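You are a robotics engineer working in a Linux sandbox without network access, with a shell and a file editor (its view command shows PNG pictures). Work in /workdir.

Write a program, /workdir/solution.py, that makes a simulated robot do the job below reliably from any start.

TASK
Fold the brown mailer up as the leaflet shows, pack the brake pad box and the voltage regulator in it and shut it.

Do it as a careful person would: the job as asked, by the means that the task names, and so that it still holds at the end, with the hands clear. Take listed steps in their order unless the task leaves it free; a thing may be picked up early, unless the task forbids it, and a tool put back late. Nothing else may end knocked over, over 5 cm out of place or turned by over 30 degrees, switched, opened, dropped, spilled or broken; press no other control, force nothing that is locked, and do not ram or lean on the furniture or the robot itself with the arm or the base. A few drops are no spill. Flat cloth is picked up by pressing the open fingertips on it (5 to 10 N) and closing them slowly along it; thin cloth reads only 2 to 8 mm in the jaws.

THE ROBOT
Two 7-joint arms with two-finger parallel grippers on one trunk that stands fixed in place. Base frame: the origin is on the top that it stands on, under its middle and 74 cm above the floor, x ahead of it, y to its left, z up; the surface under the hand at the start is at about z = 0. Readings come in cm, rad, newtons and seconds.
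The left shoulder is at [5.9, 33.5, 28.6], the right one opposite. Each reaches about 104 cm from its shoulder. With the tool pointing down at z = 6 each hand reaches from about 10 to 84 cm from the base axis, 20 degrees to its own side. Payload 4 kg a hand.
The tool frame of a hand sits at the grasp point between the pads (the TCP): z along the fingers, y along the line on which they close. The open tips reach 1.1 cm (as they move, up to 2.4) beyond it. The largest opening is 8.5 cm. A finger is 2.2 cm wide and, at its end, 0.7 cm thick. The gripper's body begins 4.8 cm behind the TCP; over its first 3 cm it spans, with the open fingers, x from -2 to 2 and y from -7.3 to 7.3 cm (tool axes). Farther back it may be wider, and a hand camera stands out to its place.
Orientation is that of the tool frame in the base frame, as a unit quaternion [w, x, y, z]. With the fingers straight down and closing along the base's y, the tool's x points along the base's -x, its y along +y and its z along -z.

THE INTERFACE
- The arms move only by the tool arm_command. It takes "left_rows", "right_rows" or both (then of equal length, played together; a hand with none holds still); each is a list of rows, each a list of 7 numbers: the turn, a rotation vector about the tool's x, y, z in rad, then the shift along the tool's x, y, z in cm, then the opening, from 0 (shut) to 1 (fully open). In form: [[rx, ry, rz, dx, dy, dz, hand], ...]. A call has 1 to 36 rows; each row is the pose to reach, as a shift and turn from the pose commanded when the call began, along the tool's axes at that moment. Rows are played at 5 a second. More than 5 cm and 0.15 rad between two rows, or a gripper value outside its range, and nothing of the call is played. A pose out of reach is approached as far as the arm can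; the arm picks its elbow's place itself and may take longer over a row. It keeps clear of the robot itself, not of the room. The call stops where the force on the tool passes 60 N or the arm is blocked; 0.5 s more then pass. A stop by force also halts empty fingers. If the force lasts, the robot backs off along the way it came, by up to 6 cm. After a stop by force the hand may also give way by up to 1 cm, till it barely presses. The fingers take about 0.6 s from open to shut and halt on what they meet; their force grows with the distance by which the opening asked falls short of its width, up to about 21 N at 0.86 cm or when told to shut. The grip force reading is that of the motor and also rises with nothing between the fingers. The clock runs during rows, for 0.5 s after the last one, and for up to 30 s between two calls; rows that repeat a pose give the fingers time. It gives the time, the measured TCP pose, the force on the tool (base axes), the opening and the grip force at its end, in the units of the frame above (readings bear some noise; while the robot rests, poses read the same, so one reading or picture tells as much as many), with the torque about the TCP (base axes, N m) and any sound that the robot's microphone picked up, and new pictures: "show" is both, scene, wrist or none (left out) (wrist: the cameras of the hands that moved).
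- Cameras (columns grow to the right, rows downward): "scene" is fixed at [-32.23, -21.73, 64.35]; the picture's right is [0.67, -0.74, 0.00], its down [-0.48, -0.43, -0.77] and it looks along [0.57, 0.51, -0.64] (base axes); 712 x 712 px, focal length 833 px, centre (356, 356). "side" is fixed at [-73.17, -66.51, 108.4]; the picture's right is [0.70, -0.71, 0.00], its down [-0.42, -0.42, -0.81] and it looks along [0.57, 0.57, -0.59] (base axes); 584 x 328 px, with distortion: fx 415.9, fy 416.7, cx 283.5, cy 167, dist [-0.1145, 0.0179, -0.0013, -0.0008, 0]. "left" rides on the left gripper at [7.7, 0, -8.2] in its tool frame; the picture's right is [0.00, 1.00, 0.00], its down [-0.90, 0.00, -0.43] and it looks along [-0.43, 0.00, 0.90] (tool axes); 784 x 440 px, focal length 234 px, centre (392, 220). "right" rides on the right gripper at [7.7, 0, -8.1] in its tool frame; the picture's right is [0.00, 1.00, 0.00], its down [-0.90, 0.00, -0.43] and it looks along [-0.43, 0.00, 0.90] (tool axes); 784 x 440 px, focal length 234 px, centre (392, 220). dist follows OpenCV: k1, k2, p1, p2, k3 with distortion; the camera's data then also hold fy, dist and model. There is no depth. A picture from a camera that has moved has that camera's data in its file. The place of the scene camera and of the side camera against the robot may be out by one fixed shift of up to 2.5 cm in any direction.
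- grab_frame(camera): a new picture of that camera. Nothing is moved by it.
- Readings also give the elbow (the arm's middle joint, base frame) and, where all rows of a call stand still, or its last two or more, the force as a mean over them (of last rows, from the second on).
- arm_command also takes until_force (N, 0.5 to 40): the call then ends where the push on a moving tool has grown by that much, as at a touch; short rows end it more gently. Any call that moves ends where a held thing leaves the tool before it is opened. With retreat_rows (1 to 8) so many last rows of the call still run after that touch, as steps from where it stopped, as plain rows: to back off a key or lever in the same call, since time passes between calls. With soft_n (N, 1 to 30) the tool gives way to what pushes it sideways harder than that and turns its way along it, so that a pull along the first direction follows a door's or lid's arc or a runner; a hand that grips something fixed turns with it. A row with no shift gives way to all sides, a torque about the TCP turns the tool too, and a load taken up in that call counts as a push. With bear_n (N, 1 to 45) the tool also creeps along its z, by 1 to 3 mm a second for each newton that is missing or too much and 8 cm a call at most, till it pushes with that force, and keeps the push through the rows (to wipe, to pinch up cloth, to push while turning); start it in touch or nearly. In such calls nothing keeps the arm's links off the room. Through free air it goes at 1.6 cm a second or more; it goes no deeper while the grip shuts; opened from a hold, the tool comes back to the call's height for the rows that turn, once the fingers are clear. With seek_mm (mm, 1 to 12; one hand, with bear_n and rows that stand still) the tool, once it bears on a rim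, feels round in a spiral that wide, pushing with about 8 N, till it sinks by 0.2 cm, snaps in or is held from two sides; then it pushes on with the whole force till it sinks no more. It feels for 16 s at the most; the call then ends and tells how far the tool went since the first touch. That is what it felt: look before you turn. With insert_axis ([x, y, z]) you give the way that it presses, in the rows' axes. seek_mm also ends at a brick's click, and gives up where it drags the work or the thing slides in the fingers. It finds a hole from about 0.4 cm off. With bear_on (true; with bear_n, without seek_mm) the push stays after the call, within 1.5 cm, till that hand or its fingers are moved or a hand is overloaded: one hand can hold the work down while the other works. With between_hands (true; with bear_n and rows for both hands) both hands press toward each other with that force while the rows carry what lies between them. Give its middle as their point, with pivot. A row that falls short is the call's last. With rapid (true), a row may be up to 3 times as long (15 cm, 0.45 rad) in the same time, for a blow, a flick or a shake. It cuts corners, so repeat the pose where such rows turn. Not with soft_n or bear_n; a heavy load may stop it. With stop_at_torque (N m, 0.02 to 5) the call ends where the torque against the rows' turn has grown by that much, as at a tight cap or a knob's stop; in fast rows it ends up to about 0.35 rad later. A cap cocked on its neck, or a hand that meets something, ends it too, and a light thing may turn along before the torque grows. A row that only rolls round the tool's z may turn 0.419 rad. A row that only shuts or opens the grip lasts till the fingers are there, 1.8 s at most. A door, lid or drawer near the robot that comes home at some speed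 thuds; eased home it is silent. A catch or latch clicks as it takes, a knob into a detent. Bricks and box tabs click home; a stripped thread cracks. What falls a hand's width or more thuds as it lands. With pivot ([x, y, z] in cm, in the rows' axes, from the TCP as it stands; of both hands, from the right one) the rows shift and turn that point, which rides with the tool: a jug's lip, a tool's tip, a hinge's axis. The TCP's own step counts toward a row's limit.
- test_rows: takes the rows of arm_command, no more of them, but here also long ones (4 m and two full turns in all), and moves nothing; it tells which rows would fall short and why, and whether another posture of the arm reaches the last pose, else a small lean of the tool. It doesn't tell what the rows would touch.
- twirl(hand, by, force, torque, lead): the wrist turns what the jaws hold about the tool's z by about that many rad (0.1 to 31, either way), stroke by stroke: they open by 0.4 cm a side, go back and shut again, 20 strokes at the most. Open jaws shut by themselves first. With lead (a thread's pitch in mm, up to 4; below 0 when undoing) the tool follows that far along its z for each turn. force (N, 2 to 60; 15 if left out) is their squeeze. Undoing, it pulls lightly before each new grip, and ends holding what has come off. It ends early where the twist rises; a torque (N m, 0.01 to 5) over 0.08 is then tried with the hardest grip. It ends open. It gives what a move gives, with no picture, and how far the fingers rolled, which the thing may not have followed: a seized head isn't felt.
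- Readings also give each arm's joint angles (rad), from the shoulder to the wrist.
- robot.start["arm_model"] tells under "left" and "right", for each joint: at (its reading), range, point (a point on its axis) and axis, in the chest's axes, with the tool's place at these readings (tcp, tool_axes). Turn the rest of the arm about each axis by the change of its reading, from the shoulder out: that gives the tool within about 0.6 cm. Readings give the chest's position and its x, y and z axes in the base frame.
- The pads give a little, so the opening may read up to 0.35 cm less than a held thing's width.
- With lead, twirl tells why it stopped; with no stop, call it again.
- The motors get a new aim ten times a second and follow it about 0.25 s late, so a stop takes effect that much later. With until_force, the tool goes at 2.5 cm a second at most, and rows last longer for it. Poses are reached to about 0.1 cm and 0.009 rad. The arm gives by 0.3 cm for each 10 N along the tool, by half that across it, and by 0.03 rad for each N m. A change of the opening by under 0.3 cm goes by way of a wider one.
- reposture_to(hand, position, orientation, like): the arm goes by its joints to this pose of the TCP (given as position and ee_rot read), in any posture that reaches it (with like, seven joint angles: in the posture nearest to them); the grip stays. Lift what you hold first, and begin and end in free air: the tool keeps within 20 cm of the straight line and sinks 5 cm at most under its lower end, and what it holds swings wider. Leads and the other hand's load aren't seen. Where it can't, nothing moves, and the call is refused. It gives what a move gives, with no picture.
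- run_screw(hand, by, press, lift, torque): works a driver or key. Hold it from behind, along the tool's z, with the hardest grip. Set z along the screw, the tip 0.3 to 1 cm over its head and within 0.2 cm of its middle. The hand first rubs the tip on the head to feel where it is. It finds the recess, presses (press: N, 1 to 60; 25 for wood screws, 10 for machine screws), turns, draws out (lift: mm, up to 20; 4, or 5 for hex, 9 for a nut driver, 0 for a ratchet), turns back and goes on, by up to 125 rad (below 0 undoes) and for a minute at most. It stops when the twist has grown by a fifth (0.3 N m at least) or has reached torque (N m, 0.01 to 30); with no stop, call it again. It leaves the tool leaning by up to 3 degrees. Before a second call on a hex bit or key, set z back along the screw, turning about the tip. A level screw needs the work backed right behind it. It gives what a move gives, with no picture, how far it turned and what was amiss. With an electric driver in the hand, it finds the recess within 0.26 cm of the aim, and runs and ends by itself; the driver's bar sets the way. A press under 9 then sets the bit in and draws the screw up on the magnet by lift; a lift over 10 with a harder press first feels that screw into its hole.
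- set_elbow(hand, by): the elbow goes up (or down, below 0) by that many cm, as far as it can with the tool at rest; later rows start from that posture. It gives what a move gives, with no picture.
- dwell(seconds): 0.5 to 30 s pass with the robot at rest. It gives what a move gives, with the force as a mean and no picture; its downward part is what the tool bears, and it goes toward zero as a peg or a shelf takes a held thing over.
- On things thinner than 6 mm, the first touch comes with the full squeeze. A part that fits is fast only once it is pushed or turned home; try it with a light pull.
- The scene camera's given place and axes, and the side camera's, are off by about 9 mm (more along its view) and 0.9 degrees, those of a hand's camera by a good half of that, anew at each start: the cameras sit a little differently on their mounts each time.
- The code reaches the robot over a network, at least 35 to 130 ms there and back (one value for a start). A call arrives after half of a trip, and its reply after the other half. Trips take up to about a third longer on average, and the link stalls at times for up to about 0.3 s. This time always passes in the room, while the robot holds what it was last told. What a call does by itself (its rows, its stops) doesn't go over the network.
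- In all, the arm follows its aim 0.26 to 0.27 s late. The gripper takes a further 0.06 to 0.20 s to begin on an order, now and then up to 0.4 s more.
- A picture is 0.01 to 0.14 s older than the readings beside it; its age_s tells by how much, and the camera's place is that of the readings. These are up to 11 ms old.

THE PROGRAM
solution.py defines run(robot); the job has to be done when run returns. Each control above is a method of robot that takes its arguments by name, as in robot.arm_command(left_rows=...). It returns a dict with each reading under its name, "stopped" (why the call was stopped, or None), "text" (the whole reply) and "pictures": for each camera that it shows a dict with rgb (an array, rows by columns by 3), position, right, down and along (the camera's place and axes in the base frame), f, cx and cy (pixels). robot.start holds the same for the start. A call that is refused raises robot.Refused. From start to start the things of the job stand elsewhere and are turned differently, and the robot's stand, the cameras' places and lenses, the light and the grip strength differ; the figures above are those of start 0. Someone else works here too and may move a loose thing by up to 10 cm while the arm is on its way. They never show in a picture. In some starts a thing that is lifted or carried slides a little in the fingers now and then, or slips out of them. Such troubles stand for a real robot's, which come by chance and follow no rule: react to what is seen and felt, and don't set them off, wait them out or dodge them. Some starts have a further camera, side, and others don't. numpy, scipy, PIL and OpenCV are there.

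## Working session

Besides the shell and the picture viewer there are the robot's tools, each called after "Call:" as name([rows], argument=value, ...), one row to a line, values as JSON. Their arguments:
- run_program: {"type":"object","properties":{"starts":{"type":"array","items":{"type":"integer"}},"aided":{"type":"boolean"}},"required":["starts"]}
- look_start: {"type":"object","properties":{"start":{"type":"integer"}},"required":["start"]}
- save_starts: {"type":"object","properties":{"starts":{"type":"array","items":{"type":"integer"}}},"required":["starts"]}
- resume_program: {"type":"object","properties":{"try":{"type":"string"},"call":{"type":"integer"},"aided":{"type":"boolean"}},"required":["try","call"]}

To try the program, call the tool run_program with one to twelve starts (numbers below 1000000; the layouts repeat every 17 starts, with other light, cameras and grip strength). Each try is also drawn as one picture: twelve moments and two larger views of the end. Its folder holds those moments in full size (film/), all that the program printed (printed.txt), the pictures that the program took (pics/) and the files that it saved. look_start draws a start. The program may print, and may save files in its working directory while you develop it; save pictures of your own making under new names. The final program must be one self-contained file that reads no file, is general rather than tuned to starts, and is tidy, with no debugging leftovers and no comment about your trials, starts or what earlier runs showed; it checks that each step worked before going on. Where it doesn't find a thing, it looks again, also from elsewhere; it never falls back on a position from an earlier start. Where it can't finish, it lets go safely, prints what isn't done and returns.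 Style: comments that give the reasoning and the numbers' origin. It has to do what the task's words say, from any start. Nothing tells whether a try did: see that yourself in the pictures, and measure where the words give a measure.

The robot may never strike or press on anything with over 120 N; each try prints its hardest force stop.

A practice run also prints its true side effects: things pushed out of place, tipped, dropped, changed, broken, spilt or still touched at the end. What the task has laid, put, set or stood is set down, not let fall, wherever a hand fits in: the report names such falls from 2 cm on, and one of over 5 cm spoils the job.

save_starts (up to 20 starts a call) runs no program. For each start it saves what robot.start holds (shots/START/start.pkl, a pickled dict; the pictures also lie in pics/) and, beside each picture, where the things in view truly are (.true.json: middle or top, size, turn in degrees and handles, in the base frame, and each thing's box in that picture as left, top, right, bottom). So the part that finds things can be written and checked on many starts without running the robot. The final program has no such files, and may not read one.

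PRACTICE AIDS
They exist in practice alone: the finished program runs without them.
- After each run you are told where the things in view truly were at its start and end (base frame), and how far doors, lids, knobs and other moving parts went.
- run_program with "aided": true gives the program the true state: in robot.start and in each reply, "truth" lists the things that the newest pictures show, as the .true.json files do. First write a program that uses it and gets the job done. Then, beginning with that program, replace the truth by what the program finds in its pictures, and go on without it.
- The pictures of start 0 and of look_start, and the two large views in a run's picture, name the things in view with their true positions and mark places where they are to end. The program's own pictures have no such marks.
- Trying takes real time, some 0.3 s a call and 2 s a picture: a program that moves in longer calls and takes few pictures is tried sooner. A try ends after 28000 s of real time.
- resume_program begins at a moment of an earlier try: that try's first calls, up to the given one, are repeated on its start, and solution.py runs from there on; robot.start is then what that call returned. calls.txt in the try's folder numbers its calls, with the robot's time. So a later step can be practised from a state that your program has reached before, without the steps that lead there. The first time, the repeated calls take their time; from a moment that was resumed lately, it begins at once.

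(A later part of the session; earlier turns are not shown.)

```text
Trying to pack the brake pad box: the brake pad box could not be gripped
Trying to pack the brake pad box: the brake pad box could not be gripped
Trying to pack the brake pad box: the brake pad box could not be gripped
Not done: pack the brake pad box; pack the voltage regulator; shut the lid

start 12: the program ran to its end; ended at 1057 s after 425 calls; force stops 0; side effects: none; picture: runs/050_start12/film.png
truly, at the start (base frame, cm): brown mailer middle [11.5, 16.7, 0.2], turned -113.0 degrees; brake pad box middle [28.8, -4.2, 0.9], turned 29.0 degrees; brown mailer inside top [11.9, 16.5, 0.3], turned -113.0 degrees; voltage regulator middle [33.8, 36.3, 0.9], turned 81.0 degrees; mailer leaflet middle [49.6, 12.8, 13.3], turned -86.0 degrees; brown mailer tuck flap middle [33.9, 7.3, 0.2], turned to -0.0 degrees (shut 90.0, open 0.0); brown mailer lid middle [26.7, 10.3, 0.2], turned to -0.0 degrees (shut 90.0, open 0.0); brown mailer right lid wing middle [22.8, 1.1, 0.2], turned to 0.0 degrees (shut 90.0, open 0.0); red plug middle [23.2, -11.4, 0.7], turned -90.0 degrees; brown mailer left lid wing middle [30.6, 19.5, 0.2], turned to 0.0 degrees (shut 90.0, open 0.0); brown mailer back wall middle [19.2, 13.4, 0.2], turned to -0.0 degrees (shut 90.0, open 0.0); red plug middle [23.2, -16.6, 0.7], turned -90.0 degrees; brown mailer right back ear middle [14.9, 3.6, 0.2], turned to 0.0 degrees (shut 90.0, open 0.0); blue plug middle [23.2, -19.9, 0.7], turned -90.0 degrees; brown mailer left back ear middle [23.2, 23.4, 0.2], turned to 0.0 degrees (shut 90.0, open 0.0); brown mailer left inner wall middle [18.9, 34.1, 0.2], turned to -0.0 degrees (shut 90.0, open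 0.0)
truly, at the end (base frame, cm): brown mailer middle [28.2, 17.6, 0.2], turned -91.0 degrees; brake pad box middle [33.1, -24.5, 0.9], turned -180.0 degrees; brown mailer inside top [28.6, 17.6, 0.3], turned -91.0 degrees; voltage regulator middle [34.1, -19.9, 0.9], turned -180.0 degrees; brown mailer right lid wing middle [36.1, 7.5, 10.9], turned to -0.2 degrees (shut 90.0, open 0.0); brown mailer left lid wing middle [36.3, 27.5, 10.9], turned to -0.2 degrees (shut 90.0, open 0.0); red plug middle [23.2, -11.4, 0.7], turned -90.0 degrees; red plug middle [23.2, -16.6, 0.7], turned -90.0 degrees; brown mailer right wall top middle [28.2, 9.1, 6.4], turned to 91.4 degrees (shut 90.0, open 0.0); blue plug middle [23.2, -19.9, 0.7], turned -90.0 degrees; brown mailer right back ear middle [31.3, 9.0, 3.3], turned to 89.4 degrees (shut 90.0, open 0.0); brown mailer right outer wall middle [28.2, 8.7, 3.3], turned to 89.5 degrees (shut 90.0, open 0.0); brown mailer left wall top middle [28.3, 26.1, 6.4], turned to 94.6 degrees (shut 90.0, open 0.0); brown mailer right inner wall middle [28.2, 9.4, 3.4], turned to 87.9 degrees (shut 90.0, open 0.0); brown mailer tuck flap middle [39.5, 17.5, 17.9], turned to 3.7 degrees (shut 90.0, open 0.0); blue plug middle [23.2, -25.1, 0.7], turned -90.0 degrees
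truly, parts that move: brown mailer tuck flap turns from 90 (shut) to 0 (open) degrees: -0 at the start, -28.1 to 72.8 on the way, 3.7 at the end; brown mailer lid turns from 90 (shut) to 0 (open) degrees: -0 at the start, -49 to 11.1 on the way, -21.6 at the end; brown mailer right lid wing turns from 90 (shut) to 0 (open) degrees: 0 at the start, -0.2 to 0.2 on the way, -0.2 at the end; brown mailer left lid wing turns from 90 (shut) to 0 (open) degrees: 0 at the start, -0.2 to 0.2 on the way, -0.2 at the end; brown mailer back wall turns from 90 (shut) to 0 (open) degrees: -0 at the start, -0.1 to 162.2 on the way, 85 at the end; brown mailer right back ear turns from 90 (shut) to 0 (open) degrees: 0 at the start, -72.5 to 172 on the way, 89.4 at the end; brown mailer left back ear turns from 90 (shut) to 0 (open) degrees: 0 at the start, -72.5 to 172 on the way, 89.4 at the end; brown mailer left inner wall turns from 90 (shut) to 0 (open) degrees: -0 at the start, -0 to 100.4 on the way, 84.8 at the end
Trying to pack the brake pad box: the brake pad box could not be gripped
Trying to pack the brake pad box: the brake pad box could not be gripped
Trying to pack the brake pad box: the brake pad box could not be gripped
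Not done: pack the brake pad box; pack the voltage regulator; shut the lid

start 13: the program ran to its end; ended at 880 s after 358 calls; force stops 0; side effects: none; picture: runs/050_start13/film.png
truly, at the start (base frame, cm): brown mailer middle [8.6, 17.5, 0.2], turned -80.0 degrees; brake pad box middle [34.3, -3.4, 0.9], turned -90.0 degrees; brown mailer inside top [9.0, 17.6, 0.3], turned -80.0 degrees; voltage regulator middle [26.8, 35.6, 0.9], turned -18.0 degrees; mailer leaflet middle [52.9, 17.0, 13.3], turned -95.0 degrees; brown mailer tuck flap middle [32.5, 21.7, 0.2], turned to -0.0 degrees (shut 90.0, open 0.0); brown mailer right lid wing middle [26.5, 10.5, 0.2], turned to 0.0 degrees (shut 90.0, open 0.0); brown mailer lid middle [24.8, 20.4, 0.2], turned to -0.0 degrees (shut 90.0, open 0.0); brown mailer right back ear middle [18.5, 8.3, 0.2], turned to 0.0 degrees (shut 90.0, open 0.0); red plug middle [23.2, -11.4, 0.7], turned -90.0 degrees; brown mailer back wall middle [16.8, 19.0, 0.2], turned to -0.0 degrees (shut 90.0, open 0.0); brown mailer left lid wing middle [23.1, 30.2, 0.2], turned to 0.0 degrees (shut 90.0, open 0.0); red plug middle [23.2, -16.6, 0.7], turned -90.0 degrees; brown mailer right wall top middle [11.3, 2.3, 0.2], turned to -0.0 degrees (shut 90.0, open 0.0); brown mailer right outer wall middle [10.7, 5.7, 0.2], turned to -0.0 degrees (shut 90.0, open 0.0); brown mailer right inner wall middle [11.9, -1.1, 0.2], turned to -0.0 degrees (shut 90.0, open 0.0)
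truly, at the end (base frame, cm): brown mailer middle [28.2, 18.0, 0.2], turned -92.0 degrees; brake pad box middle [34.5, -12.6, 0.9], turned -1.0 degrees; brown mailer inside top [28.6, 18.0, 0.3], turned -92.0 degrees; voltage regulator middle [34.9, -19.5, 0.9], turned 0.0 degrees; brown mailer right lid wing middle [35.8, 7.7, 10.9], turned to 0.1 degrees (shut 90.0, open 0.0); brown mailer left lid wing middle [36.5, 27.7, 10.9], turned to -0.4 degrees (shut 90.0, open 0.0); brown mailer right wall top middle [27.8, 5.3, 5.4], turned to 48.2 degrees (shut 90.0, open 0.0); red plug middle [23.2, -11.4, 0.7], turned -90.0 degrees; brown mailer right inner wall middle [27.9, 8.3, 6.5], turned to 65.5 degrees (shut 90.0, open 0.0); red plug middle [23.2, -16.6, 0.7], turned -90.0 degrees; blue plug middle [23.2, -19.9, 0.7], turned -90.0 degrees; brown mailer right outer wall middle [27.8, 7.2, 2.6], turned to 51.3 degrees (shut 90.0, open 0.0); brown mailer right back ear middle [31.1, 9.3, 3.4], turned to 87.7 degrees (shut 90.0, open 0.0); brown mailer left wall top middle [28.4, 26.5, 6.4], turned to 94.0 degrees (shut 90.0, open 0.0); brown mailer tuck flap middle [39.5, 17.6, 17.9], turned to 3.8 degrees (shut 90.0, open 0.0); blue plug middle [23.2, -25.1, 0.7], turned -90.0 degrees
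truly, parts that move: brown mailer tuck flap turns from 90 (shut) to 0 (open) degrees: -0 at the start, -28.2 to 76.5 on the way, 3.8 at the end; brown mailer right lid wing turns from 90 (shut) to 0 (open) degrees: 0 at the start, 0 to 0.2 on the way, 0.1 at the end; brown mailer lid turns from 90 (shut) to 0 (open) degrees: -0 at the start, -46.1 to 8.1 on the way, -21.2 at the end; brown mailer right back ear turns from 90 (shut) to 0 (open) degrees: 0 at the start, -59.6 to 172 on the way, 87.7 at the end; brown mailer back wall turns from 90 (shut) to 0 (open) degrees: -0 at the start, -0.1 to 158.6 on the way, 84.5 at the end; brown mailer left lid wing turns from 90 (shut) to 0 (open) degrees: 0 at the start, -0.5 to 0.3 on the way, -0.4 at the end; brown mailer right wall top turns from 90 (shut) to 0 (open) degrees: -0 at the start, -0 to 94.2 on the way, 48.2 at the end; brown mailer right outer wall turns from 90 (shut) to 0 (open) degrees: -0 at the start, -0 to 90.7 on the way, 51.3 at the end
Trying to roll over the right side wall: the right side wall's tab did not click home
Trying to roll over the right side wall: the right side wall's tab did not click home
Trying to roll over the right side wall: the right side wall's tab did not click home
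Not done: roll over the right side wall; pack the brake pad box; pack the voltage regulator; shut the lid

start 14: the program ran to its end; ended at 1031 s after 410 calls; force stops 0; side effects: none; picture: runs/050_start14/film.png
truly, at the start (base frame, cm): brown mailer middle [5.5, 15.7, 0.2], turned -98.0 degrees; brake pad box middle [30.2, 0.1, 0.9], turned 14.0 degrees; brown mailer inside top [5.9, 15.6, 0.3], turned -98.0 degrees; voltage regulator middle [20.7, 41.3, 0.9], turned 147.0 degrees; mailer leaflet middle [49.8, 18.6, 13.3], turned -86.0 degrees; brown mailer tuck flap middle [29.5, 12.4, 0.2], turned to -0.0 degrees (shut 90.0, open 0.0); brown mailer right lid wing middle [20.4, 3.5, 0.2], turned to 0.0 degrees (shut 90.0, open 0.0); brown mailer lid middle [21.8, 13.4, 0.2], turned to -0.0 degrees (shut 90.0, open 0.0); red plug middle [23.2, -11.4, 0.7], turned -90.0 degrees; brown mailer left lid wing middle [23.1, 23.3, 0.2], turned to 0.0 degrees (shut 90.0, open 0.0); brown mailer back wall middle [13.7, 14.5, 0.2], turned to -0.0 degrees (shut 90.0, open 0.0); brown mailer right back ear middle [12.1, 3.9, 0.2], turned to 0.0 degrees (shut 90.0, open 0.0); red plug middle [23.2, -16.6, 0.7], turned -90.0 degrees; blue plug middle [23.2, -19.9, 0.7], turned -90.0 degrees; brown mailer left back ear middle [15.0, 25.2, 0.2], turned to 0.0 degrees (shut 90.0, open 0.0)
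truly, at the end (base frame, cm): brown mailer middle [28.3, 17.7, 0.2], turned -90.0 degrees; brake pad box middle [35.8, -24.3, 0.9], turned -180.0 degrees; brown mailer inside top [28.7, 17.7, 0.3], turned -90.0 degrees; voltage regulator middle [34.9, -19.6, 0.9], turned 0.0 degrees; brown mailer right lid wing middle [36.2, 7.6, 10.9], turned to -0.4 degrees (shut 90.0, open 0.0); brown mailer left lid wing middle [36.3, 27.6, 10.9], turned to -0.0 degrees (shut 90.0, open 0.0); red plug middle [23.2, -11.4, 0.7], turned -90.0 degrees; red plug middle [23.2, -16.6, 0.7], turned -90.0 degrees; brown mailer right wall top middle [28.2, 9.2, 6.5], turned to 88.3 degrees (shut 90.0, open 0.0); blue plug middle [23.2, -19.9, 0.7], turned -90.0 degrees; brown mailer right back ear middle [31.4, 9.2, 3.3], turned to 89.6 degrees (shut 90.0, open 0.0); brown mailer right outer wall middle [28.2, 8.9, 3.3], turned to 89.5 degrees (shut 90.0, open 0.0); brown mailer left wall top middle [28.4, 26.2, 6.4], turned to 93.4 degrees (shut 90.0, open 0.0); brown mailer right inner wall middle [28.2, 9.6, 3.4], turned to 91.0 degrees (shut 90.0, open 0.0); brown mailer tuck flap middle [39.6, 17.6, 17.9], turned to 3.7 degrees (shut 90.0, open 0.0); blue plug middle [23.2, -25.1, 0.7], turned -90.0 degrees
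truly, parts that move: brown mailer tuck flap turns from 90 (shut) to 0 (open) degrees: -0 at the start, -27.9 to 74.2 on the way, 3.7 at the end; brown mailer right lid wing turns from 90 (shut) to 0 (open) degrees: 0 at the start, -0.5 to 0.2 on the way, -0.4 at the end; brown mailer lid turns from 90 (shut) to 0 (open) degrees: -0 at the start, -46.8 to 8.5 on the way, -21.5 at the end; brown mailer left lid wing turns from 90 (shut) to 0 (open) degrees: 0 at the start, 0 to 0.2 on the way, -0 at the end; brown mailer back wall turns from 90 (shut) to 0 (open) degrees: -0 at the start, -0.1 to 158.4 on the way, 84.9 at the end; brown mailer right back ear turns from 90 (shut) to 0 (open) degrees: 0 at the start, -59.7 to 172 on the way, 89.6 at the end; brown mailer left back ear turns from 90 (shut) to 0 (open) degrees: 0 at the start, -59.7 to 172 on the way, 89.4 at the end; brown mailer left inner wall turns from 90 (shut) to 0 (open) degrees: -0 at the start, -0 to 106.1 on the way, 85.9 at the end
Trying to pack the brake pad box: the brake pad box could not be gripped
Trying to pack the brake pad box: the brake pad box could not be gripped
Trying to pack the brake pad box: the brake pad box could not be gripped
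Not done: pack the brake pad box; pack the voltage regulator; shut the lid

start 15: the program ran to its end; ended at 174 s after 55 calls; force stops 1, the hardest at 62 N; side effects: none; picture: runs/050_start15/film.png
truly, at the start (base frame, cm): brown mailer middle [10.2, 15.8, 0.2], turned -82.0 degrees; brake pad box middle [23.7, -4.9, 0.9], turned -17.0 degrees; brown mailer inside top [10.6, 15.9, 0.3], turned -82.0 degrees; voltage regulator middle [20.6, 40.4, 0.9], turned -83.0 degrees; mailer leaflet middle [48.5, 14.5, 13.3], turned -92.0 degrees; brown mailer right lid wing middle [27.8, 8.2, 0.2], turned to 0.0 degrees (shut 90.0, open 0.0); brown mailer tuck flap middle [34.1, 19.2, 0.2], turned to -0.0 degrees (shut 90.0, open 0.0); brown mailer lid middle [26.5, 18.1, 0.2], turned to -0.0 degrees (shut 90.0, open 0.0); brown mailer right back ear middle [19.7, 6.3, 0.2], turned to 0.0 degrees (shut 90.0, open 0.0); red plug middle [23.2, -11.4, 0.7], turned -90.0 degrees; brown mailer back wall middle [18.4, 17.0, 0.2], turned to -0.0 degrees (shut 90.0, open 0.0); red plug middle [23.2, -16.6, 0.7], turned -90.0 degrees; brown mailer right wall top middle [12.3, 0.5, 0.2], turned to -0.0 degrees (shut 90.0, open 0.0); brown mailer left lid wing middle [25.0, 28.0, 0.2], turned to 0.0 degrees (shut 90.0, open 0.0); brown mailer right outer wall middle [11.8, 3.9, 0.2], turned to -0.0 degrees (shut 90.0, open 0.0); brown mailer right inner wall middle [12.8, -2.9, 0.2], turned to -0.0 degrees (shut 90.0, open 0.0)
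truly, at the end (base frame, cm): brown mailer middle [10.2, 15.8, 0.2], turned -82.0 degrees; brake pad box middle [37.2, -26.6, 0.9], turned 10.0 degrees; brown mailer inside top [10.6, 15.9, 0.3], turned -82.0 degrees; voltage regulator middle [33.9, -21.9, 0.9], turned 180.0 degrees; red plug middle [23.2, -11.4, 0.7], turned -90.0 degrees; red plug middle [23.2, -16.6, 0.7], turned -90.0 degrees; blue plug middle [23.2, -19.9, 0.7], turned -90.0 degrees; blue plug middle [23.2, -25.1, 0.7], turned -90.0 degrees; brown mailer right lid wing middle [27.8, 8.2, 0.2], turned to 0.0 degrees (shut 90.0, open 0.0); brown mailer right back ear middle [19.7, 6.3, 0.2], turned to 0.0 degrees (shut 90.0, open 0.0); brown mailer right inner wall middle [12.8, -2.9, 0.2], turned to -0.0 degrees (shut 90.0, open 0.0); brown mailer left lid wing middle [25.0, 28.0, 0.2], turned to 0.0 degrees (shut 90.0, open 0.0); red lead middle [11.4, -14.0, 0.3]; mailer leaflet middle [48.5, 14.5, 13.3], turned -92.0 degrees; brown mailer right wall top middle [12.3, 0.5, 0.2], turned to -0.0 degrees (shut 90.0, open 0.0); blue lead middle [11.5, -22.5, 0.3]
truly, parts that move: brown mailer right lid wing turns from 90 (shut) to 0 (open) degrees: 0 at the start, 0 to 0 on the way, 0 at the end; brown mailer tuck flap turns from 90 (shut) to 0 (open) degrees: -0 at the start, -0 to -0 on the way, -0 at the end; brown mailer lid turns from 90 (shut) to 0 (open) degrees: -0 at the start, -0 to -0 on the way, -0 at the end; brown mailer right back ear turns from 90 (shut) to 0 (open) degrees: 0 at the start, 0 to 0 on the way, 0 at the end; brown mailer back wall turns from 90 (shut) to 0 (open) degrees: -0 at the start, -0 to -0 on the way, -0 at the end; brown mailer right wall top turns from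 90 (shut) to 0 (open) degrees: -0 at the start, -0 to -0 on the way, -0 at the end; brown mailer left lid wing turns from 90 (shut) to 0 (open) degrees: 0 at the start, 0 to 0 on the way, 0 at the end; brown mailer right outer wall turns from 90 (shut) to 0 (open) degrees: -0 at the start, -0 to -0 on the way, -0 at the end
Trying to set the voltage regulator aside: the left arm does not reach its pose
Trying to set the voltage regulator aside: stopped in row 4 (left hand): the arm was blocked (hand on the other arm); the commanded pose is now the measured one
Trying to set the voltage regulator aside: the left arm does not reach its pose
Not done: set the voltage regulator aside; fold up the back wall; fold up the front wall; fold in the right front ear; fold in the right back ear; fold in the left front ear; fold in the left back ear; roll over the left side wall; roll over the right side wall; pack the brake pad box; pack the voltage regulator; shut the lid

start 16: the program ran to its end; ended at 1098 s after 436 calls; force stops 0; side effects: none; picture: runs/050_start16/film.png
truly, at the start (base frame, cm): brown mailer middle [8.2, 15.8, 0.2], turned -76.0 degrees; brake pad box middle [27.3, -1.5, 0.9], turned 12.0 degrees; voltage regulator middle [22.3, 37.2, 0.9], turned -36.0 degrees; mailer leaflet middle [48.5, 21.8, 13.3], turned -87.0 degrees; brown mailer right lid wing middle [26.6, 10.1, 0.2], turned to 0.0 degrees (shut 90.0, open 0.0); brown mailer right back ear middle [18.7, 7.4, 0.2], turned to 0.0 degrees (shut 90.0, open 0.0); red plug middle [23.2, -11.4, 0.7], turned -90.0 degrees; brown mailer tuck flap middle [31.7, 21.7, 0.2], turned to -0.0 degrees (shut 90.0, open 0.0); brown mailer lid middle [24.1, 19.8, 0.2], turned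 to -0.0 degrees (shut 90.0, open 0.0); red plug middle [23.2, -16.6, 0.7], turned -90.0 degrees; brown mailer right inner wall middle [12.8, -2.5, 0.2], turned to -0.0 degrees (shut 90.0, open 0.0); brown mailer right wall top middle [12.0, 0.8, 0.2], turned to -0.0 degrees (shut 90.0, open 0.0); brown mailer back wall middle [16.3, 17.8, 0.2], turned to -0.0 degrees (shut 90.0, open 0.0); blue plug middle [23.2, -19.9, 0.7], turned -90.0 degrees; brown mailer right outer wall middle [11.1, 4.2, 0.2], turned to -0.0 degrees (shut 90.0, open 0.0); blue plug middle [23.2, -25.1, 0.7], turned -90.0 degrees
truly, at the end (base frame, cm): brown mailer middle [28.5, 17.5, 0.2], turned -90.0 degrees; brake pad box middle [35.4, -24.6, 0.9], turned 180.0 degrees; brown mailer inside top [28.9, 17.5, 0.3], turned -90.0 degrees; voltage regulator middle [33.9, -19.9, 0.9], turned 180.0 degrees; brown mailer right lid wing middle [36.5, 7.6, 10.9], turned to -0.1 degrees (shut 90.0, open 0.0); brown mailer left lid wing middle [36.4, 27.6, 10.9], turned to -0.3 degrees (shut 90.0, open 0.0); red plug middle [23.2, -11.4, 0.7], turned -90.0 degrees; brown mailer right wall top middle [28.5, 9.0, 6.5], turned to 88.2 degrees (shut 90.0, open 0.0); red plug middle [23.2, -16.6, 0.7], turned -90.0 degrees; blue plug middle [23.2, -19.9, 0.7], turned -90.0 degrees; brown mailer right back ear middle [31.7, 9.0, 3.4], turned to 89.4 degrees (shut 90.0, open 0.0); brown mailer right outer wall middle [28.5, 8.7, 3.3], turned to 89.5 degrees (shut 90.0, open 0.0); brown mailer right inner wall middle [28.5, 9.4, 3.4], turned to 91.1 degrees (shut 90.0, open 0.0); brown mailer left wall top middle [28.4, 26.1, 6.4], turned to 94.4 degrees (shut 90.0, open 0.0); brown mailer tuck flap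 middle [39.8, 17.6, 17.9], turned to 3.7 degrees (shut 90.0, open 0.0); brown mailer right front ear middle [25.5, 9.0, 3.2], turned to 89.4 degrees (shut 90.0, open 0.0)
truly, parts that move: brown mailer right lid wing turns from 90 (shut) to 0 (open) degrees: 0 at the start, -0.1 to 0.2 on the way, -0.1 at the end; brown mailer right back ear turns from 90 (shut) to 0 (open) degrees: 0 at the start, -62.4 to 172 on the way, 89.4 at the end; brown mailer tuck flap turns from 90 (shut) to 0 (open) degrees: -0 at the start, -28.8 to 75.7 on the way, 3.7 at the end; brown mailer lid turns from 90 (shut) to 0 (open) degrees: -0 at the start, -46.7 to 7.9 on the way, -21.7 at the end; brown mailer right inner wall turns from 90 (shut) to 0 (open) degrees: -0 at the start, -0 to 106.9 on the way, 91.1 at the end; brown mailer right wall top turns from 90 (shut) to 0 (open) degrees: -0 at the start, -0 to 94.3 on the way, 88.2 at the end; brown mailer back wall turns from 90 (shut) to 0 (open) degrees: -0 at the start, -0.1 to 159.5 on the way, 84.7 at the end; brown mailer right outer wall turns from 90 (shut) to 0 (open) degrees: -0 at the start, -0 to 90.7 on the way, 89.5 at the end
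Trying to pack the brake pad box: the brake pad box could not be gripped
Trying to pack the brake pad box: the brake pad box could not be gripped
Trying to pack the brake pad box: the brake pad box could not be gripped
Not done: pack the brake pad box; pack the voltage regulator; shut the lid

start 17: the program ran to its end; ended at 1142 s after 464 calls; force stops 0; side effects: none; picture: runs/050_start17/film.png
truly, at the start (base frame, cm): brown mailer middle [7.5, 16.0, 0.2], turned -75.0 degrees; brake pad box middle [31.9, 4.4, 0.9], turned 8.0 degrees; brown mailer inside top [7.9, 16.1, 0.3], turned -75.0 degrees; voltage regulator middle [26.4, 46.7, 0.9], turned -15.0 degrees; mailer leaflet middle [49.9, 19.5, 13.3], turned -88.0 degrees; brown mailer right lid wing middle [26.0, 10.5, 0.2], turned to 0.0 degrees (shut 90.0, open 0.0); brown mailer tuck flap middle [30.9, 22.2, 0.2], turned to -0.0 degrees (shut 90.0, open 0.0); red plug middle [23.2, -6.4, 0.7], turned -90.0 degrees; brown mailer right back ear middle [18.1, 7.7, 0.2], turned to 0.0 degrees (shut 90.0, open 0.0); brown mailer lid middle [23.4, 20.2, 0.2], turned to -0.0 degrees (shut 90.0, open 0.0); red plug middle [23.2, -11.6, 0.7], turned -90.0 degrees; brown mailer back wall middle [15.6, 18.1, 0.2], turned to -0.0 degrees (shut 90.0, open 0.0); blue plug middle [23.2, -14.9, 0.7], turned -90.0 degrees; brown mailer right wall top middle [11.5, 1.0, 0.2], turned to -0.0 degrees (shut 90.0, open 0.0); brown mailer right inner wall middle [12.3, -2.2, 0.2], turned to -0.0 degrees (shut 90.0, open 0.0); brown mailer right outer wall middle [10.6, 4.4, 0.2], turned to -0.0 degrees (shut 90.0, open 0.0)
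truly, at the end (base frame, cm): brown mailer middle [28.4, 17.9, 0.2], turned -91.0 degrees; brake pad box middle [35.6, -24.3, 0.9], turned 180.0 degrees; brown mailer inside top [28.8, 17.9, 0.3], turned -91.0 degrees; voltage regulator middle [34.1, -19.4, 0.9], turned 175.0 degrees; brown mailer right lid wing middle [36.2, 7.8, 10.9], turned to 0.1 degrees (shut 90.0, open 0.0); brown mailer left lid wing middle [36.5, 27.8, 10.9], turned to -0.2 degrees (shut 90.0, open 0.0); red plug middle [23.2, -11.6, 0.7], turned -90.0 degrees; red plug middle [23.2, -6.4, 0.7], turned -89.0 degrees; blue plug middle [23.2, -14.9, 0.7], turned -90.0 degrees; brown mailer right wall top middle [28.2, 9.4, 6.5], turned to 87.7 degrees (shut 90.0, open 0.0); blue plug middle [23.2, -20.1, 0.7], turned -90.0 degrees; brown mailer left wall top middle [28.5, 26.5, 6.4], turned to 94.3 degrees (shut 90.0, open 0.0); brown mailer right back ear middle [31.4, 9.4, 3.4], turned to 89.6 degrees (shut 90.0, open 0.0); brown mailer right outer wall middle [28.2, 9.1, 3.3], turned to 89.5 degrees (shut 90.0, open 0.0); brown mailer right inner wall middle [28.2, 9.8, 3.4], turned to 91.7 degrees (shut 90.0, open 0.0); brown mailer tuck flap middle [39.8, 17.8, 17.8], turned to 3.7 degrees (shut 90.0, open 0.0)
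truly, parts that move: brown mailer right lid wing turns from 90 (shut) to 0 (open) degrees: 0 at the start, 0 to 0.2 on the way, 0.1 at the end; brown mailer tuck flap turns from 90 (shut) to 0 (open) degrees: -0 at the start, -28.7 to 74.5 on the way, 3.7 at the end; brown mailer right back ear turns from 90 (shut) to 0 (open) degrees: 0 at the start, -62 to 172 on the way, 89.6 at the end; brown mailer lid turns from 90 (shut) to 0 (open) degrees: -0 at the start, -47.1 to 9.5 on the way, -22.1 at the end; brown mailer back wall turns from 90 (shut) to 0 (open) degrees: -0 at the start, -0.1 to 159.3 on the way, 84.8 at the end; brown mailer right wall top turns from 90 (shut) to 0 (open) degrees: -0 at the start, -0 to 94.5 on the way, 87.7 at the end; brown mailer right inner wall turns from 90 (shut) to 0 (open) degrees: -0 at the start, -0 to 110.2 on the way, 91.7 at the end; brown mailer right outer wall turns from 90 (shut) to 0 (open) degrees: -0 at the start, -0 to 90.7 on the way, 89.5 at the end
Trying to roll over the right side wall: the right side wall's tab did not click home
Trying to pack the brake pad box: the brake pad box could not be gripped
Trying to pack the brake pad box: the brake pad box could not be gripped
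Trying to pack the brake pad box: the brake pad box could not be gripped
Not done: pack the brake pad box; pack the voltage regulator; shut the lid

start 18: the program ran to its end; ended at 1137 s after 444 calls; force stops 0; side effects: none; picture: runs/050_start18/film.png
truly, at the start (base frame, cm): brown mailer middle [14.2, 12.8, 0.2], turned -79.0 degrees; brake pad box middle [28.9, -4.5, 0.9], turned -26.0 degrees; brown mailer inside top [14.6, 12.8, 0.3], turned -79.0 degrees; voltage regulator middle [32.1, 38.9, 0.9], turned 150.0 degrees; brown mailer right lid wing middle [32.3, 6.0, 0.2], turned to 0.0 degrees (shut 90.0, open 0.0); mailer leaflet middle [51.7, 19.7, 13.3], turned -90.0 degrees; brown mailer right back ear middle [24.3, 3.7, 0.2], turned to 0.0 degrees (shut 90.0, open 0.0); brown mailer tuck flap middle [38.0, 17.3, 0.2], turned to -0.0 degrees (shut 90.0, open 0.0); brown mailer lid middle [30.4, 15.8, 0.2], turned to -0.0 degrees (shut 90.0, open 0.0); brown mailer back wall middle [22.4, 14.3, 0.2], turned to -0.0 degrees (shut 90.0, open 0.0); red plug middle [23.2, -11.4, 0.7], turned -90.0 degrees; brown mailer right outer wall middle [16.5, 1.0, 0.2], turned to -0.0 degrees (shut 90.0, open 0.0); brown mailer right wall top middle [17.1, -2.4, 0.2], turned to -0.0 degrees (shut 90.0, open 0.0); brown mailer right inner wall middle [17.8, -5.8, 0.2], turned to -0.0 degrees (shut 90.0, open 0.0); brown mailer left lid wing middle [28.5, 25.7, 0.2], turned to 0.0 degrees (shut 90.0, open 0.0); red plug middle [23.2, -16.6, 0.7], turned -90.0 degrees
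truly, at the end (base frame, cm): brown mailer middle [27.9, 18.0, 0.2], turned -90.0 degrees; brake pad box middle [34.5, -24.3, 0.9], turned 1.0 degrees; brown mailer inside top [28.3, 18.0, 0.3], turned -90.0 degrees; voltage regulator middle [34.7, -19.7, 0.9], turned 1.0 degrees; brown mailer right lid wing middle [35.8, 7.9, 10.9], turned to -0.3 degrees (shut 90.0, open 0.0); brown mailer left lid wing middle [35.9, 27.9, 10.9], turned to 0.1 degrees (shut 90.0, open 0.0); red plug middle [23.2, -11.4, 0.7], turned -90.0 degrees; red plug middle [23.2, -16.6, 0.7], turned -90.0 degrees; brown mailer right wall top middle [27.8, 9.4, 6.5], turned to 88.6 degrees (shut 90.0, open 0.0); blue plug middle [23.2, -19.9, 0.7], turned -90.0 degrees; brown mailer left wall top middle [27.9, 26.5, 6.4], turned to 94.6 degrees (shut 90.0, open 0.0); brown mailer right back ear middle [31.0, 9.4, 3.3], turned to 89.5 degrees (shut 90.0, open 0.0); brown mailer right outer wall middle [27.8, 9.1, 3.3], turned to 89.5 degrees (shut 90.0, open 0.0); brown mailer right inner wall middle [27.8, 9.8, 3.4], turned to 90.8 degrees (shut 90.0, open 0.0); brown mailer tuck flap middle [39.2, 17.9, 17.9], turned to 3.9 degrees (shut 90.0, open 0.0); blue plug middle [23.2, -25.1, 0.7], turned -90.0 degrees
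truly, parts that move: brown mailer right lid wing turns from 90 (shut) to 0 (open) degrees: 0 at the start, -0.5 to 0.3 on the way, -0.3 at the end; brown mailer right back ear turns from 90 (shut) to 0 (open) degrees: 0 at the start, -67.6 to 172 on the way, 89.5 at the end; brown mailer tuck flap turns from 90 (shut) to 0 (open) degrees: -0 at the start, -29.2 to 77.2 on the way, 3.9 at the end; brown mailer lid turns from 90 (shut) to 0 (open) degrees: -0 at the start, -49.5 to 11.1 on the way, -22.4 at the end; brown mailer back wall turns from 90 (shut) to 0 (open) degrees: -0 at the start, -0.1 to 160.9 on the way, 85.1 at the end; brown mailer right outer wall turns from 90 (shut) to 0 (open) degrees: -0 at the start, -0 to 90.7 on the way, 89.5 at the end; brown mailer right wall top turns from 90 (shut) to 0 (open) degrees: -0 at the start, -0 to 95.3 on the way, 88.6 at the end; brown mailer right inner wall turns from 90 (shut) to 0 (open) degrees: -0 at the start, -0 to 107.9 on the way, 90.8 at the end
Trying to fold up the back wall: the mailer is not to be seen as it should be
Trying to pack the brake pad box: the brake pad box could not be gripped
Trying to pack the brake pad box: the brake pad box could not be gripped
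Trying to pack the brake pad box: the brake pad box could not be gripped
Not done: pack the brake pad box; pack the voltage regulator; shut the lid

start 25: the program ran to its end; ended at 1207 s after 466 calls; force stops 0; side effects: none; picture: runs/050_start25/film.png
truly, at the start (base frame, cm): brown mailer middle [9.8, 16.9, 0.2], turned -64.0 degrees; brake pad box middle [31.9, -1.0, 0.9], turned 85.0 degrees; brown mailer inside top [10.1, 17.1, 0.3], turned -64.0 degrees; voltage regulator middle [30.6, 38.1, 0.9], turned -52.0 degrees; mailer leaflet middle [51.5, 20.9, 13.3], turned -81.0 degrees; brown mailer right lid wing middle [28.9, 15.2, 0.2], turned to 0.0 degrees (shut 90.0, open 0.0); brown mailer right back ear middle [21.8, 10.9, 0.2], turned to 0.0 degrees (shut 90.0, open 0.0); brown mailer right inner wall middle [18.1, 0.0, 0.2], turned to -0.0 degrees (shut 90.0, open 0.0); brown mailer right wall top middle [16.6, 3.0, 0.2], turned to -0.0 degrees (shut 90.0, open 0.0); red plug middle [23.2, -11.4, 0.7], turned -90.0 degrees; brown mailer right outer wall middle [15.1, 6.2, 0.2], turned to -0.0 degrees (shut 90.0, open 0.0); brown mailer lid middle [24.5, 24.2, 0.2], turned to -0.0 degrees (shut 90.0, open 0.0); brown mailer tuck flap middle [31.5, 27.7, 0.2], turned to -0.0 degrees (shut 90.0, open 0.0); brown mailer back wall middle [17.2, 20.6, 0.2], turned to -0.0 degrees (shut 90.0, open 0.0); red plug middle [23.2, -16.6, 0.7], turned -90.0 degrees; brown mailer left lid wing middle [20.0, 33.2, 0.2], turned to 0.0 degrees (shut 90.0, open 0.0)
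truly, at the end (base frame, cm): brown mailer middle [28.1, 17.9, 0.2], turned -90.0 degrees; brake pad box middle [28.5, 21.8, 1.2], turned 179.0 degrees; brown mailer inside top [28.5, 17.9, 0.3], turned -90.0 degrees; voltage regulator middle [28.9, 14.1, 1.2], turned 0.0 degrees; red plug middle [23.2, -11.4, 0.7], turned -90.0 degrees; red plug middle [23.2, -16.6, 0.7], turned -90.0 degrees; brown mailer right wall top middle [28.0, 9.4, 6.5], turned to 87.3 degrees (shut 90.0, open 0.0); blue plug middle [23.2, -19.9, 0.7], turned -90.0 degrees; brown mailer left wall top middle [28.1, 26.4, 6.4], turned to 94.3 degrees (shut 90.0, open 0.0); brown mailer right back ear middle [30.8, 9.3, 3.1], turned to 89.6 degrees (shut 90.0, open 0.0); brown mailer right outer wall middle [28.0, 9.0, 3.3], turned to 89.6 degrees (shut 90.0, open 0.0); brown mailer right inner wall middle [28.0, 9.7, 3.4], turned to 92.1 degrees (shut 90.0, open 0.0); brown mailer right lid wing middle [28.2, 10.6, 4.0], turned to 101.3 degrees (shut 90.0, open 0.0); blue plug middle [23.2, -25.1, 0.7], turned -90.0 degrees; brown mailer right front ear middle [24.8, 9.4, 3.3], turned to 89.6 degrees (shut 90.0, open 0.0); brown mailer left back ear middle [30.9, 26.4, 3.1], turned to 89.5 degrees (shut 90.0, open 0.0)
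truly, parts that move: brown mailer right lid wing turns from 90 (shut) to 0 (open) degrees: 0 at the start, 0 to 172 on the way, 101.3 at the end; brown mailer right back ear turns from 90 (shut) to 0 (open) degrees: 0 at the start, -55.5 to 172 on the way, 89.6 at the end; brown mailer right inner wall turns from 90 (shut) to 0 (open) degrees: -0 at the start, -0 to 109.3 on the way, 92.1 at the end; brown mailer right wall top turns from 90 (shut) to 0 (open) degrees: -0 at the start, -0 to 95.6 on the way, 87.3 at the end; brown mailer right outer wall turns from 90 (shut) to 0 (open) degrees: -0 at the start, -0 to 90.7 on the way, 89.6 at the end; brown mailer lid turns from 90 (shut) to 0 (open) degrees: -0 at the start, -43.7 to 91.5 on the way, 91.4 at the end; brown mailer tuck flap turns from 90 (shut) to 0 (open) degrees: -0 at the start, -28.2 to 110.5 on the way, 88 at the end; brown mailer back wall turns from 90 (shut) to 0 (open) degrees: -0 at the start, -0.1 to 157.2 on the way, 91.2 at the end
Trying to shut the lid: the lid has sprung open
Trying to shut the lid: the right arm does not reach its pose
Trying to shut the lid: the right arm does not reach its pose
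Not done: shut the lid

start 28: the program ran to its end; ended at 1237 s after 539 calls; force stops 0; side effects: none; picture: runs/050_start28/film.png
truly, at the start (base frame, cm): brown mailer middle [14.3, 16.2, 0.2], turned -65.0 degrees; brake pad box middle [34.1, -12.3, 0.9], turned 97.0 degrees; brown mailer inside top [14.7, 16.4, 0.3], turned -65.0 degrees; voltage regulator middle [26.4, 38.2, 0.9], turned 170.0 degrees; mailer leaflet middle [51.4, 20.3, 13.3], turned -84.0 degrees; brown mailer right lid wing middle [33.4, 14.0, 0.2], turned to 0.0 degrees (shut 90.0, open 0.0); brown mailer right back ear middle [26.2, 9.9, 0.2], turned to 0.0 degrees (shut 90.0, open 0.0); brown mailer right inner wall middle [22.2, -0.9, 0.2], turned to -0.0 degrees (shut 90.0, open 0.0); brown mailer right wall top middle [20.8, 2.1, 0.2], turned to -0.0 degrees (shut 90.0, open 0.0); brown mailer right outer wall middle [19.3, 5.3, 0.2], turned to -0.0 degrees (shut 90.0, open 0.0); brown mailer lid middle [29.3, 23.1, 0.2], turned to -0.0 degrees (shut 90.0, open 0.0); red plug middle [23.2, -11.4, 0.7], turned -90.0 degrees; brown mailer back wall middle [21.9, 19.7, 0.2], turned to -0.0 degrees (shut 90.0, open 0.0); brown mailer tuck flap middle [36.3, 26.3, 0.2], turned to -0.0 degrees (shut 90.0, open 0.0); red plug middle [23.2, -16.6, 0.7], turned -90.0 degrees; brown mailer right front ear middle [11.4, 3.0, 0.2], turned to -0.0 degrees (shut 90.0, open 0.0)
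truly, at the end (base frame, cm): brown mailer middle [28.5, 17.6, 0.2], turned -91.0 degrees; brake pad box middle [35.9, -25.6, 0.9], turned 180.0 degrees; brown mailer inside top [28.9, 17.6, 0.3], turned -91.0 degrees; voltage regulator middle [33.7, -21.0, 0.9], turned 180.0 degrees; brown mailer right lid wing middle [36.2, 7.5, 10.9], turned to 0.1 degrees (shut 90.0, open 0.0); brown mailer left lid wing middle [36.6, 27.5, 10.9], turned to -0.0 degrees (shut 90.0, open 0.0); red plug middle [23.2, -11.4, 0.7], turned -90.0 degrees; red plug middle [23.2, -16.6, 0.7], turned -90.0 degrees; brown mailer right wall top middle [28.3, 9.1, 6.5], turned to 88.6 degrees (shut 90.0, open 0.0); blue plug middle [23.2, -19.9, 0.7], turned -90.0 degrees; brown mailer right back ear middle [31.5, 9.1, 3.4], turned to 89.6 degrees (shut 90.0, open 0.0); brown mailer right outer wall middle [28.3, 8.8, 3.3], turned to 89.5 degrees (shut 90.0, open 0.0); brown mailer left wall top middle [28.6, 26.1, 6.4], turned to 94.0 degrees (shut 90.0, open 0.0); brown mailer right inner wall middle [28.3, 9.5, 3.4], turned to 90.8 degrees (shut 90.0, open 0.0); brown mailer tuck flap middle [39.7, 17.5, 17.9], turned to 3.9 degrees (shut 90.0, open 0.0); brown mailer right front ear middle [25.3, 9.2, 3.2], turned to 89.4 degrees (shut 90.0, open 0.0)
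truly, parts that move: brown mailer right lid wing turns from 90 (shut) to 0 (open) degrees: 0 at the start, 0 to 0.3 on the way, 0.1 at the end; brown mailer right back ear turns from 90 (shut) to 0 (open) degrees: 0 at the start, -58.5 to 172 on the way, 89.6 at the end; brown mailer right inner wall turns from 90 (shut) to 0 (open) degrees: -0 at the start, -0 to 99.8 on the way, 90.8 at the end; brown mailer right wall top turns from 90 (shut) to 0 (open) degrees: -0 at the start, -0 to 94.7 on the way, 88.6 at the end; brown mailer right outer wall turns from 90 (shut) to 0 (open) degrees: -0 at the start, -0 to 90.7 on the way, 89.5 at the end; brown mailer lid turns from 90 (shut) to 0 (open) degrees: -0 at the start, -46.1 to 7.7 on the way, -21.3 at the end; brown mailer back wall turns from 90 (shut) to 0 (open) degrees: -0 at the start, -0.1 to 158.3 on the way, 84.7 at the end; brown mailer tuck flap turns from 90 (shut) to 0 (open) degrees: -0 at the start, -28.7 to 75.4 on the way, 3.9 at the end
Trying to fold up the back wall: the edge of the tuck slips off the finger
Trying to pack the brake pad box: the brake pad box could not be gripped
Trying to pack the brake pad box: the brake pad box could not be gripped
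Trying to pack the brake pad box: the brake pad box could not be gripped
Not done: pack the brake pad box; pack the voltage regulator; shut the lid
```

```bash
cd /workdir/dev; ./L | cut -c1-200
```

```text
== 050_start10
 steps 0 19 29 41 120 154 164 176 199 211 239 276 | worst looks [(0.25, '184'), (0.26, '61'), (0.27, '159')] [(0.68, '101'), (0.79, '89'), (0.82, '246')]
PRINT Trying to pack the brake pad box: the brake pad box could not be gripped
PRINT Trying to pack the brake pad box: the brake pad box could not be gripped
PRINT Trying to pack the brake pad box: the brake pad box could not be gripped
PRINT Not done: pack the brake pad box; pack the voltage regulator; shut the lid
END 425 1840 F=89 B=85 L=-22 T=4 lFe=89 rFe=89 lBe=90 rBe=89 lO=90 lT=94 lI=85 rO=90 rT=90 rI=90 lW=-0 rW=0 x=28 y=18 yaw=-1
== 050_start12
 steps 0 19 29 41 119 154 164 176 199 210 238 276 | worst looks [(0.23, '205'), (0.26, '88'), (0.4, '100')] [(0.54, '100'), (0.68, '170'), (0.7, '205')]
PRINT Trying to pack the brake pad box: the brake pad box could not be gripped
PRINT Trying to pack the brake pad box: the brake pad box could not be gripped
PRINT Trying to pack the brake pad box: the brake pad box could not be gripped
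PRINT Not done: pack the brake pad box; pack the voltage regulator; shut the lid
END 425 2003 F=88 B=85 L=-22 T=4 lFe=89 rFe=89 lBe=89 rBe=89 lO=90 lT=95 lI=85 rO=90 rT=91 rI=88 lW=-0 rW=-0 x=28 y=18 yaw=-0
== 050_start13
 steps 0 19 29 41 115 149 159 171 193 205 234 | worst looks [(0.15, '344'), (0.16, '47'), (0.17, '302')] [(0.58, '96'), (0.71, '250'), (0.73, '165')]
PRINT Trying to roll over the right side wall: the right side wall's tab did not click home
PRINT Trying to roll over the right side wall: the right side wall's tab did not click home
PRINT Trying to roll over the right side wall: the right side wall's tab did not click home
PRINT Not done: roll over the right side wall; pack the brake pad box; pack the voltage regulator; shut the lid
END 358 1838 F=88 B=84 L=-21 T=4 lFe=89 rFe=90 lBe=89 rBe=88 lO=90 lT=94 lI=85 rO=51 rT=48 rI=66 lW=-0 rW=0 x=28 y=18 yaw=-2
== 050_start14
 steps 0 19 29 41 106 139 149 160 183 194 221 261 | worst looks [(0.23, '178'), (0.23, '200'), (0.27, '87')] [(0.58, '87'), (0.74, '138'), (0.75, '155')]
PRINT Trying to pack the brake pad box: the brake pad box could not be gripped
PRINT Trying to pack the brake pad box: the brake pad box could not be gripped
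PRINT Trying to pack the brake pad box: the brake pad box could not be gripped
PRINT Not done: pack the brake pad box; pack the voltage regulator; shut the lid
END 410 1897 F=89 B=85 L=-22 T=4 lFe=89 rFe=90 lBe=89 rBe=90 lO=90 lT=93 lI=86 rO=90 rT=88 rI=91 lW=-0 rW=-0 x=28 y=18 yaw=-0
== 050_start15
 steps 0 19 29 | worst looks [] []
 40 park:286 L [36.7 -22.1 19.2] err[2.7 -70.11 -4.83] rot1.43 w6.42 left hand out of reach, approached as far as the arm can: row 4 (row 4: joint 4, 6 at its end (1 is at the shoulder); short by 1.5 
PRINT Trying to set the voltage regulator aside: the left arm does not reach its pose
 41 let_go:1059 L [36.6 -22.1 19.3] err[-3.31 0 -6.1 ] w8.05 left hand out of reach, approached as far as the arm can: row 4 (row 4: joint 4, 6 at its end (1 is at the shoulder); short by 1.3 cm and 0
 42 park:286 L [36.7 -22.1 19.4] err[2.69 -70.08 -4.64] rot1.44 w8.05 left hand out of reach, approached as far as the arm can: row 1 (row 1: joint 4, 6 at its end (1 is at the shoulder); short by 2.2
 43 park:286 R [35.2 -20.4 24.9] err[2.19 -10.42 0.86] rot0.19 F[-1 -4 2] w6.80 STOP in row 7 (left hand): the force on the tool passed its limit at 62 N (the readings stops so far: 1, the hardest at 
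 44 park:286 R [34.2 -13.3 24 ] err[1.19 -3.32 -0.04] rot0.11 F[2 -11 -12] w8.44 STOP in row 4 (left hand): the arm was blocked (hand on the other arm); the commanded p the left forearm leant on somet
PRINT Trying to set the voltage regulator aside: stopped in row 4 (left hand): the arm was blocked (hand on the other arm); the commanded pose is now the measured one
 45 let_go:1059 L [42.1 -15.1 21.1] err[2.14 6.98 -4.46] rot0.14 w8.50 left hand out of reach, approached as far as the arm can: row 5 (row 5: joint 6 at its end (1 is at the shoulder); short by 0.9 c
 46 park:286 L [42 -15 21.9] err[8.01 -62.98 -2.06] rot1.32 w8.50 left hand out of reach, approached as far as the arm can: row 1 (row 1: joint 6 at its end (1 is at the shoulder); short by 2.0 cm and
 53 park:286 L [41.8 -14.9 22.9] err[7.84 -62.86 -1.08] rot1.32 w8.50 left hand out of reach, approached as far as the arm can: row 1 (row 1: joint 6 at its end (1 is at the shoulder); short by 1.1 cm
PRINT Trying to set the voltage regulator aside: the left arm does not reach its pose
 54 let_go:1059 L [42.6 -14.5 24.1] err[-3.16 -0.11 -4.61] rot0.03 w8.50 left hand out of reach, approached as far as the arm can: row 5 (row 5: joint 6 at its end (1 is at the shoulder); short by 1.5
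PRINT Not done: set the voltage regulator aside; fold up the back wall; fold up the front wall; fold in the right front ear; fold in the right back ear; fold in the left front ear; fold in the left ba
END 55 358 F=0 B=-0 L=-0 T=-0 lFe=-0 rFe=-0 lBe=0 rBe=0 lO=-0 lT=-0 lI=-0 rO=-0 rT=-0 rI=-0 lW=0 rW=0 x=10 y=16 yaw=8
== 050_start16
 steps 0 19 29 41 106 139 149 161 184 220 249 287 | worst looks [(0.16, '192'), (0.21, '394'), (0.23, '341')] [(0.47, '87'), (0.8, '138'), (0.8, '155')]
PRINT Trying to pack the brake pad box: the brake pad box could not be gripped
PRINT Trying to pack the brake pad box: the brake pad box could not be gripped
PRINT Trying to pack the brake pad box: the brake pad box could not be gripped
PRINT Not done: pack the brake pad box; pack the voltage regulator; shut the lid
END 436 2001 F=88 B=85 L=-22 T=4 lFe=89 rFe=89 lBe=89 rBe=89 lO=90 lT=94 lI=85 rO=90 rT=88 rI=91 lW=-0 rW=-0 x=28 y=18 yaw=0
== 050_start17
 steps 0 19 29 53 118 151 161 172 195 207 235 315 | worst looks [(0.21, '251'), (0.21, '369'), (0.21, '422')] [(0.63, '99'), (0.7, '201'), (0.7, '87')]
PRINT Trying to roll over the right side wall: the right side wall's tab did not click home
PRINT Trying to pack the brake pad box: the brake pad box could not be gripped
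PRINT Trying to pack the brake pad box: the brake pad box could not be gripped
PRINT Trying to pack the brake pad box: the brake pad box could not be gripped
PRINT Not done: pack the brake pad box; pack the voltage regulator; shut the lid
END 464 2054 F=88 B=85 L=-22 T=4 lFe=89 rFe=90 lBe=89 rBe=90 lO=90 lT=94 lI=85 rO=90 rT=88 rI=92 lW=-0 rW=0 x=28 y=18 yaw=-1
== 050_start18
 steps 0 19 29 41 138 172 182 194 217 228 256 295 | worst looks [(0.25, '234'), (0.26, '119'), (5.97, '56')] [(0.32, '272'), (0.33, '56'), (0.34, '263')]
PRINT Trying to fold up the back wall: the mailer is not to be seen as it should be
PRINT Trying to pack the brake pad box: the brake pad box could not be gripped
PRINT Trying to pack the brake pad box: the brake pad box could not be gripped
PRINT Trying to pack the brake pad box: the brake pad box could not be gripped
PRINT Not done: pack the brake pad box; pack the voltage regulator; shut the lid
END 444 2140 F=89 B=85 L=-22 T=4 lFe=89 rFe=89 lBe=89 rBe=90 lO=90 lT=95 lI=85 rO=90 rT=89 rI=91 lW=0 rW=-0 x=28 y=18 yaw=-0
== 050_start2
 steps 0 | worst looks [] []
PRINT Not done: set the brake pad box aside; set the voltage regulator aside; fold up the back wall; fold up the front wall; fold in the right front ear; fold in the right back ear; fold in the left f
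END 19 206 F=nan B=-0 L=-0 T=-0 lFe=-0 rFe=nan lBe=0 rBe=0 lO=-0 lT=-0 lI=-0 rO=-0 rT=-0 rI=-0 lW=0 rW=0 x=16 y=54 yaw=5
== 050_start25
 steps 0 19 29 41 148 182 192 205 227 263 290 328 349 367 | worst looks [(0.16, '222'), (0.18, '56'), (0.29, '129')] [(0.67, '129'), (0.73, '198'), (0.73, '243')]
PRINT Trying to shut the lid: the lid has sprung open
 448 travel:313 R [26.6 -1.2 24.1] err[3.31 -4.36 22.44] rot0.14 w5.54 right hand out of reach, approached as far as the arm can: row 4 (row 4: joint 4 at its end (1 is at the shoulder); short by 2.1 
PRINT Trying to shut the lid: the right arm does not reach its pose
 464 travel:313 R [26.1 -0.8 24.2] err[2.51 -3.95 23.28] rot0.12 w5.52 right hand out of reach, approached as far as the arm can: row 4 (row 4: joint 4 at its end (1 is at the shoulder); short by 1.6 
PRINT Trying to shut the lid: the right arm does not reach its pose
PRINT Not done: shut the lid
END 465 2435 F=85 B=91 L=91 T=88 lFe=89 rFe=90 lBe=90 rBe=90 lO=90 lT=94 lI=85 rO=90 rT=87 rI=92 lW=93 rW=101 x=28 y=18 yaw=-0
== 050_start28
 steps 0 19 33 45 210 244 280 292 314 325 351 390 | worst looks [(0.19, '497'), (0.2, '260'), (0.21, '300')] [(0.64, '191'), (0.76, '359'), (0.77, '444')]
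PRINT Trying to fold up the back wall: the edge of the tuck slips off the finger
PRINT Trying to pack the brake pad box: the brake pad box could not be gripped
PRINT Trying to pack the brake pad box: the brake pad box could not be gripped
PRINT Trying to pack the brake pad box: the brake pad box could not be gripped
PRINT Not done: pack the brake pad box; pack the voltage regulator; shut the lid
END 539 2271 F=88 B=85 L=-21 T=4 lFe=89 rFe=89 lBe=89 rBe=90 lO=90 lT=94 lI=85 rO=90 rT=89 rI=91 lW=-0 rW=0 x=28 y=18 yaw=-1
== 050_start3
 steps 0 19 29 41 120 153 163 174 197 209 237 277 | worst looks [(0.26, '101'), (0.26, '191'), (0.28, '215')] [(0.59, '101'), (0.76, '152'), (0.77, '331')]
PRINT Trying to pack the brake pad box: the brake pad box could not be gripped
PRINT Trying to pack the brake pad box: the brake pad box could not be gripped
PRINT Trying to pack the brake pad box: the brake pad box could not be gripped
PRINT Not done: pack the brake pad box; pack the voltage regulator; shut the lid
END 426 1936 F=88 B=85 L=-21 T=4 lFe=90 rFe=90 lBe=90 rBe=90 lO=90 lT=92 lI=88 rO=90 rT=89 rI=90 lW=-0 rW=-0 x=28 y=18 yaw=-1
```

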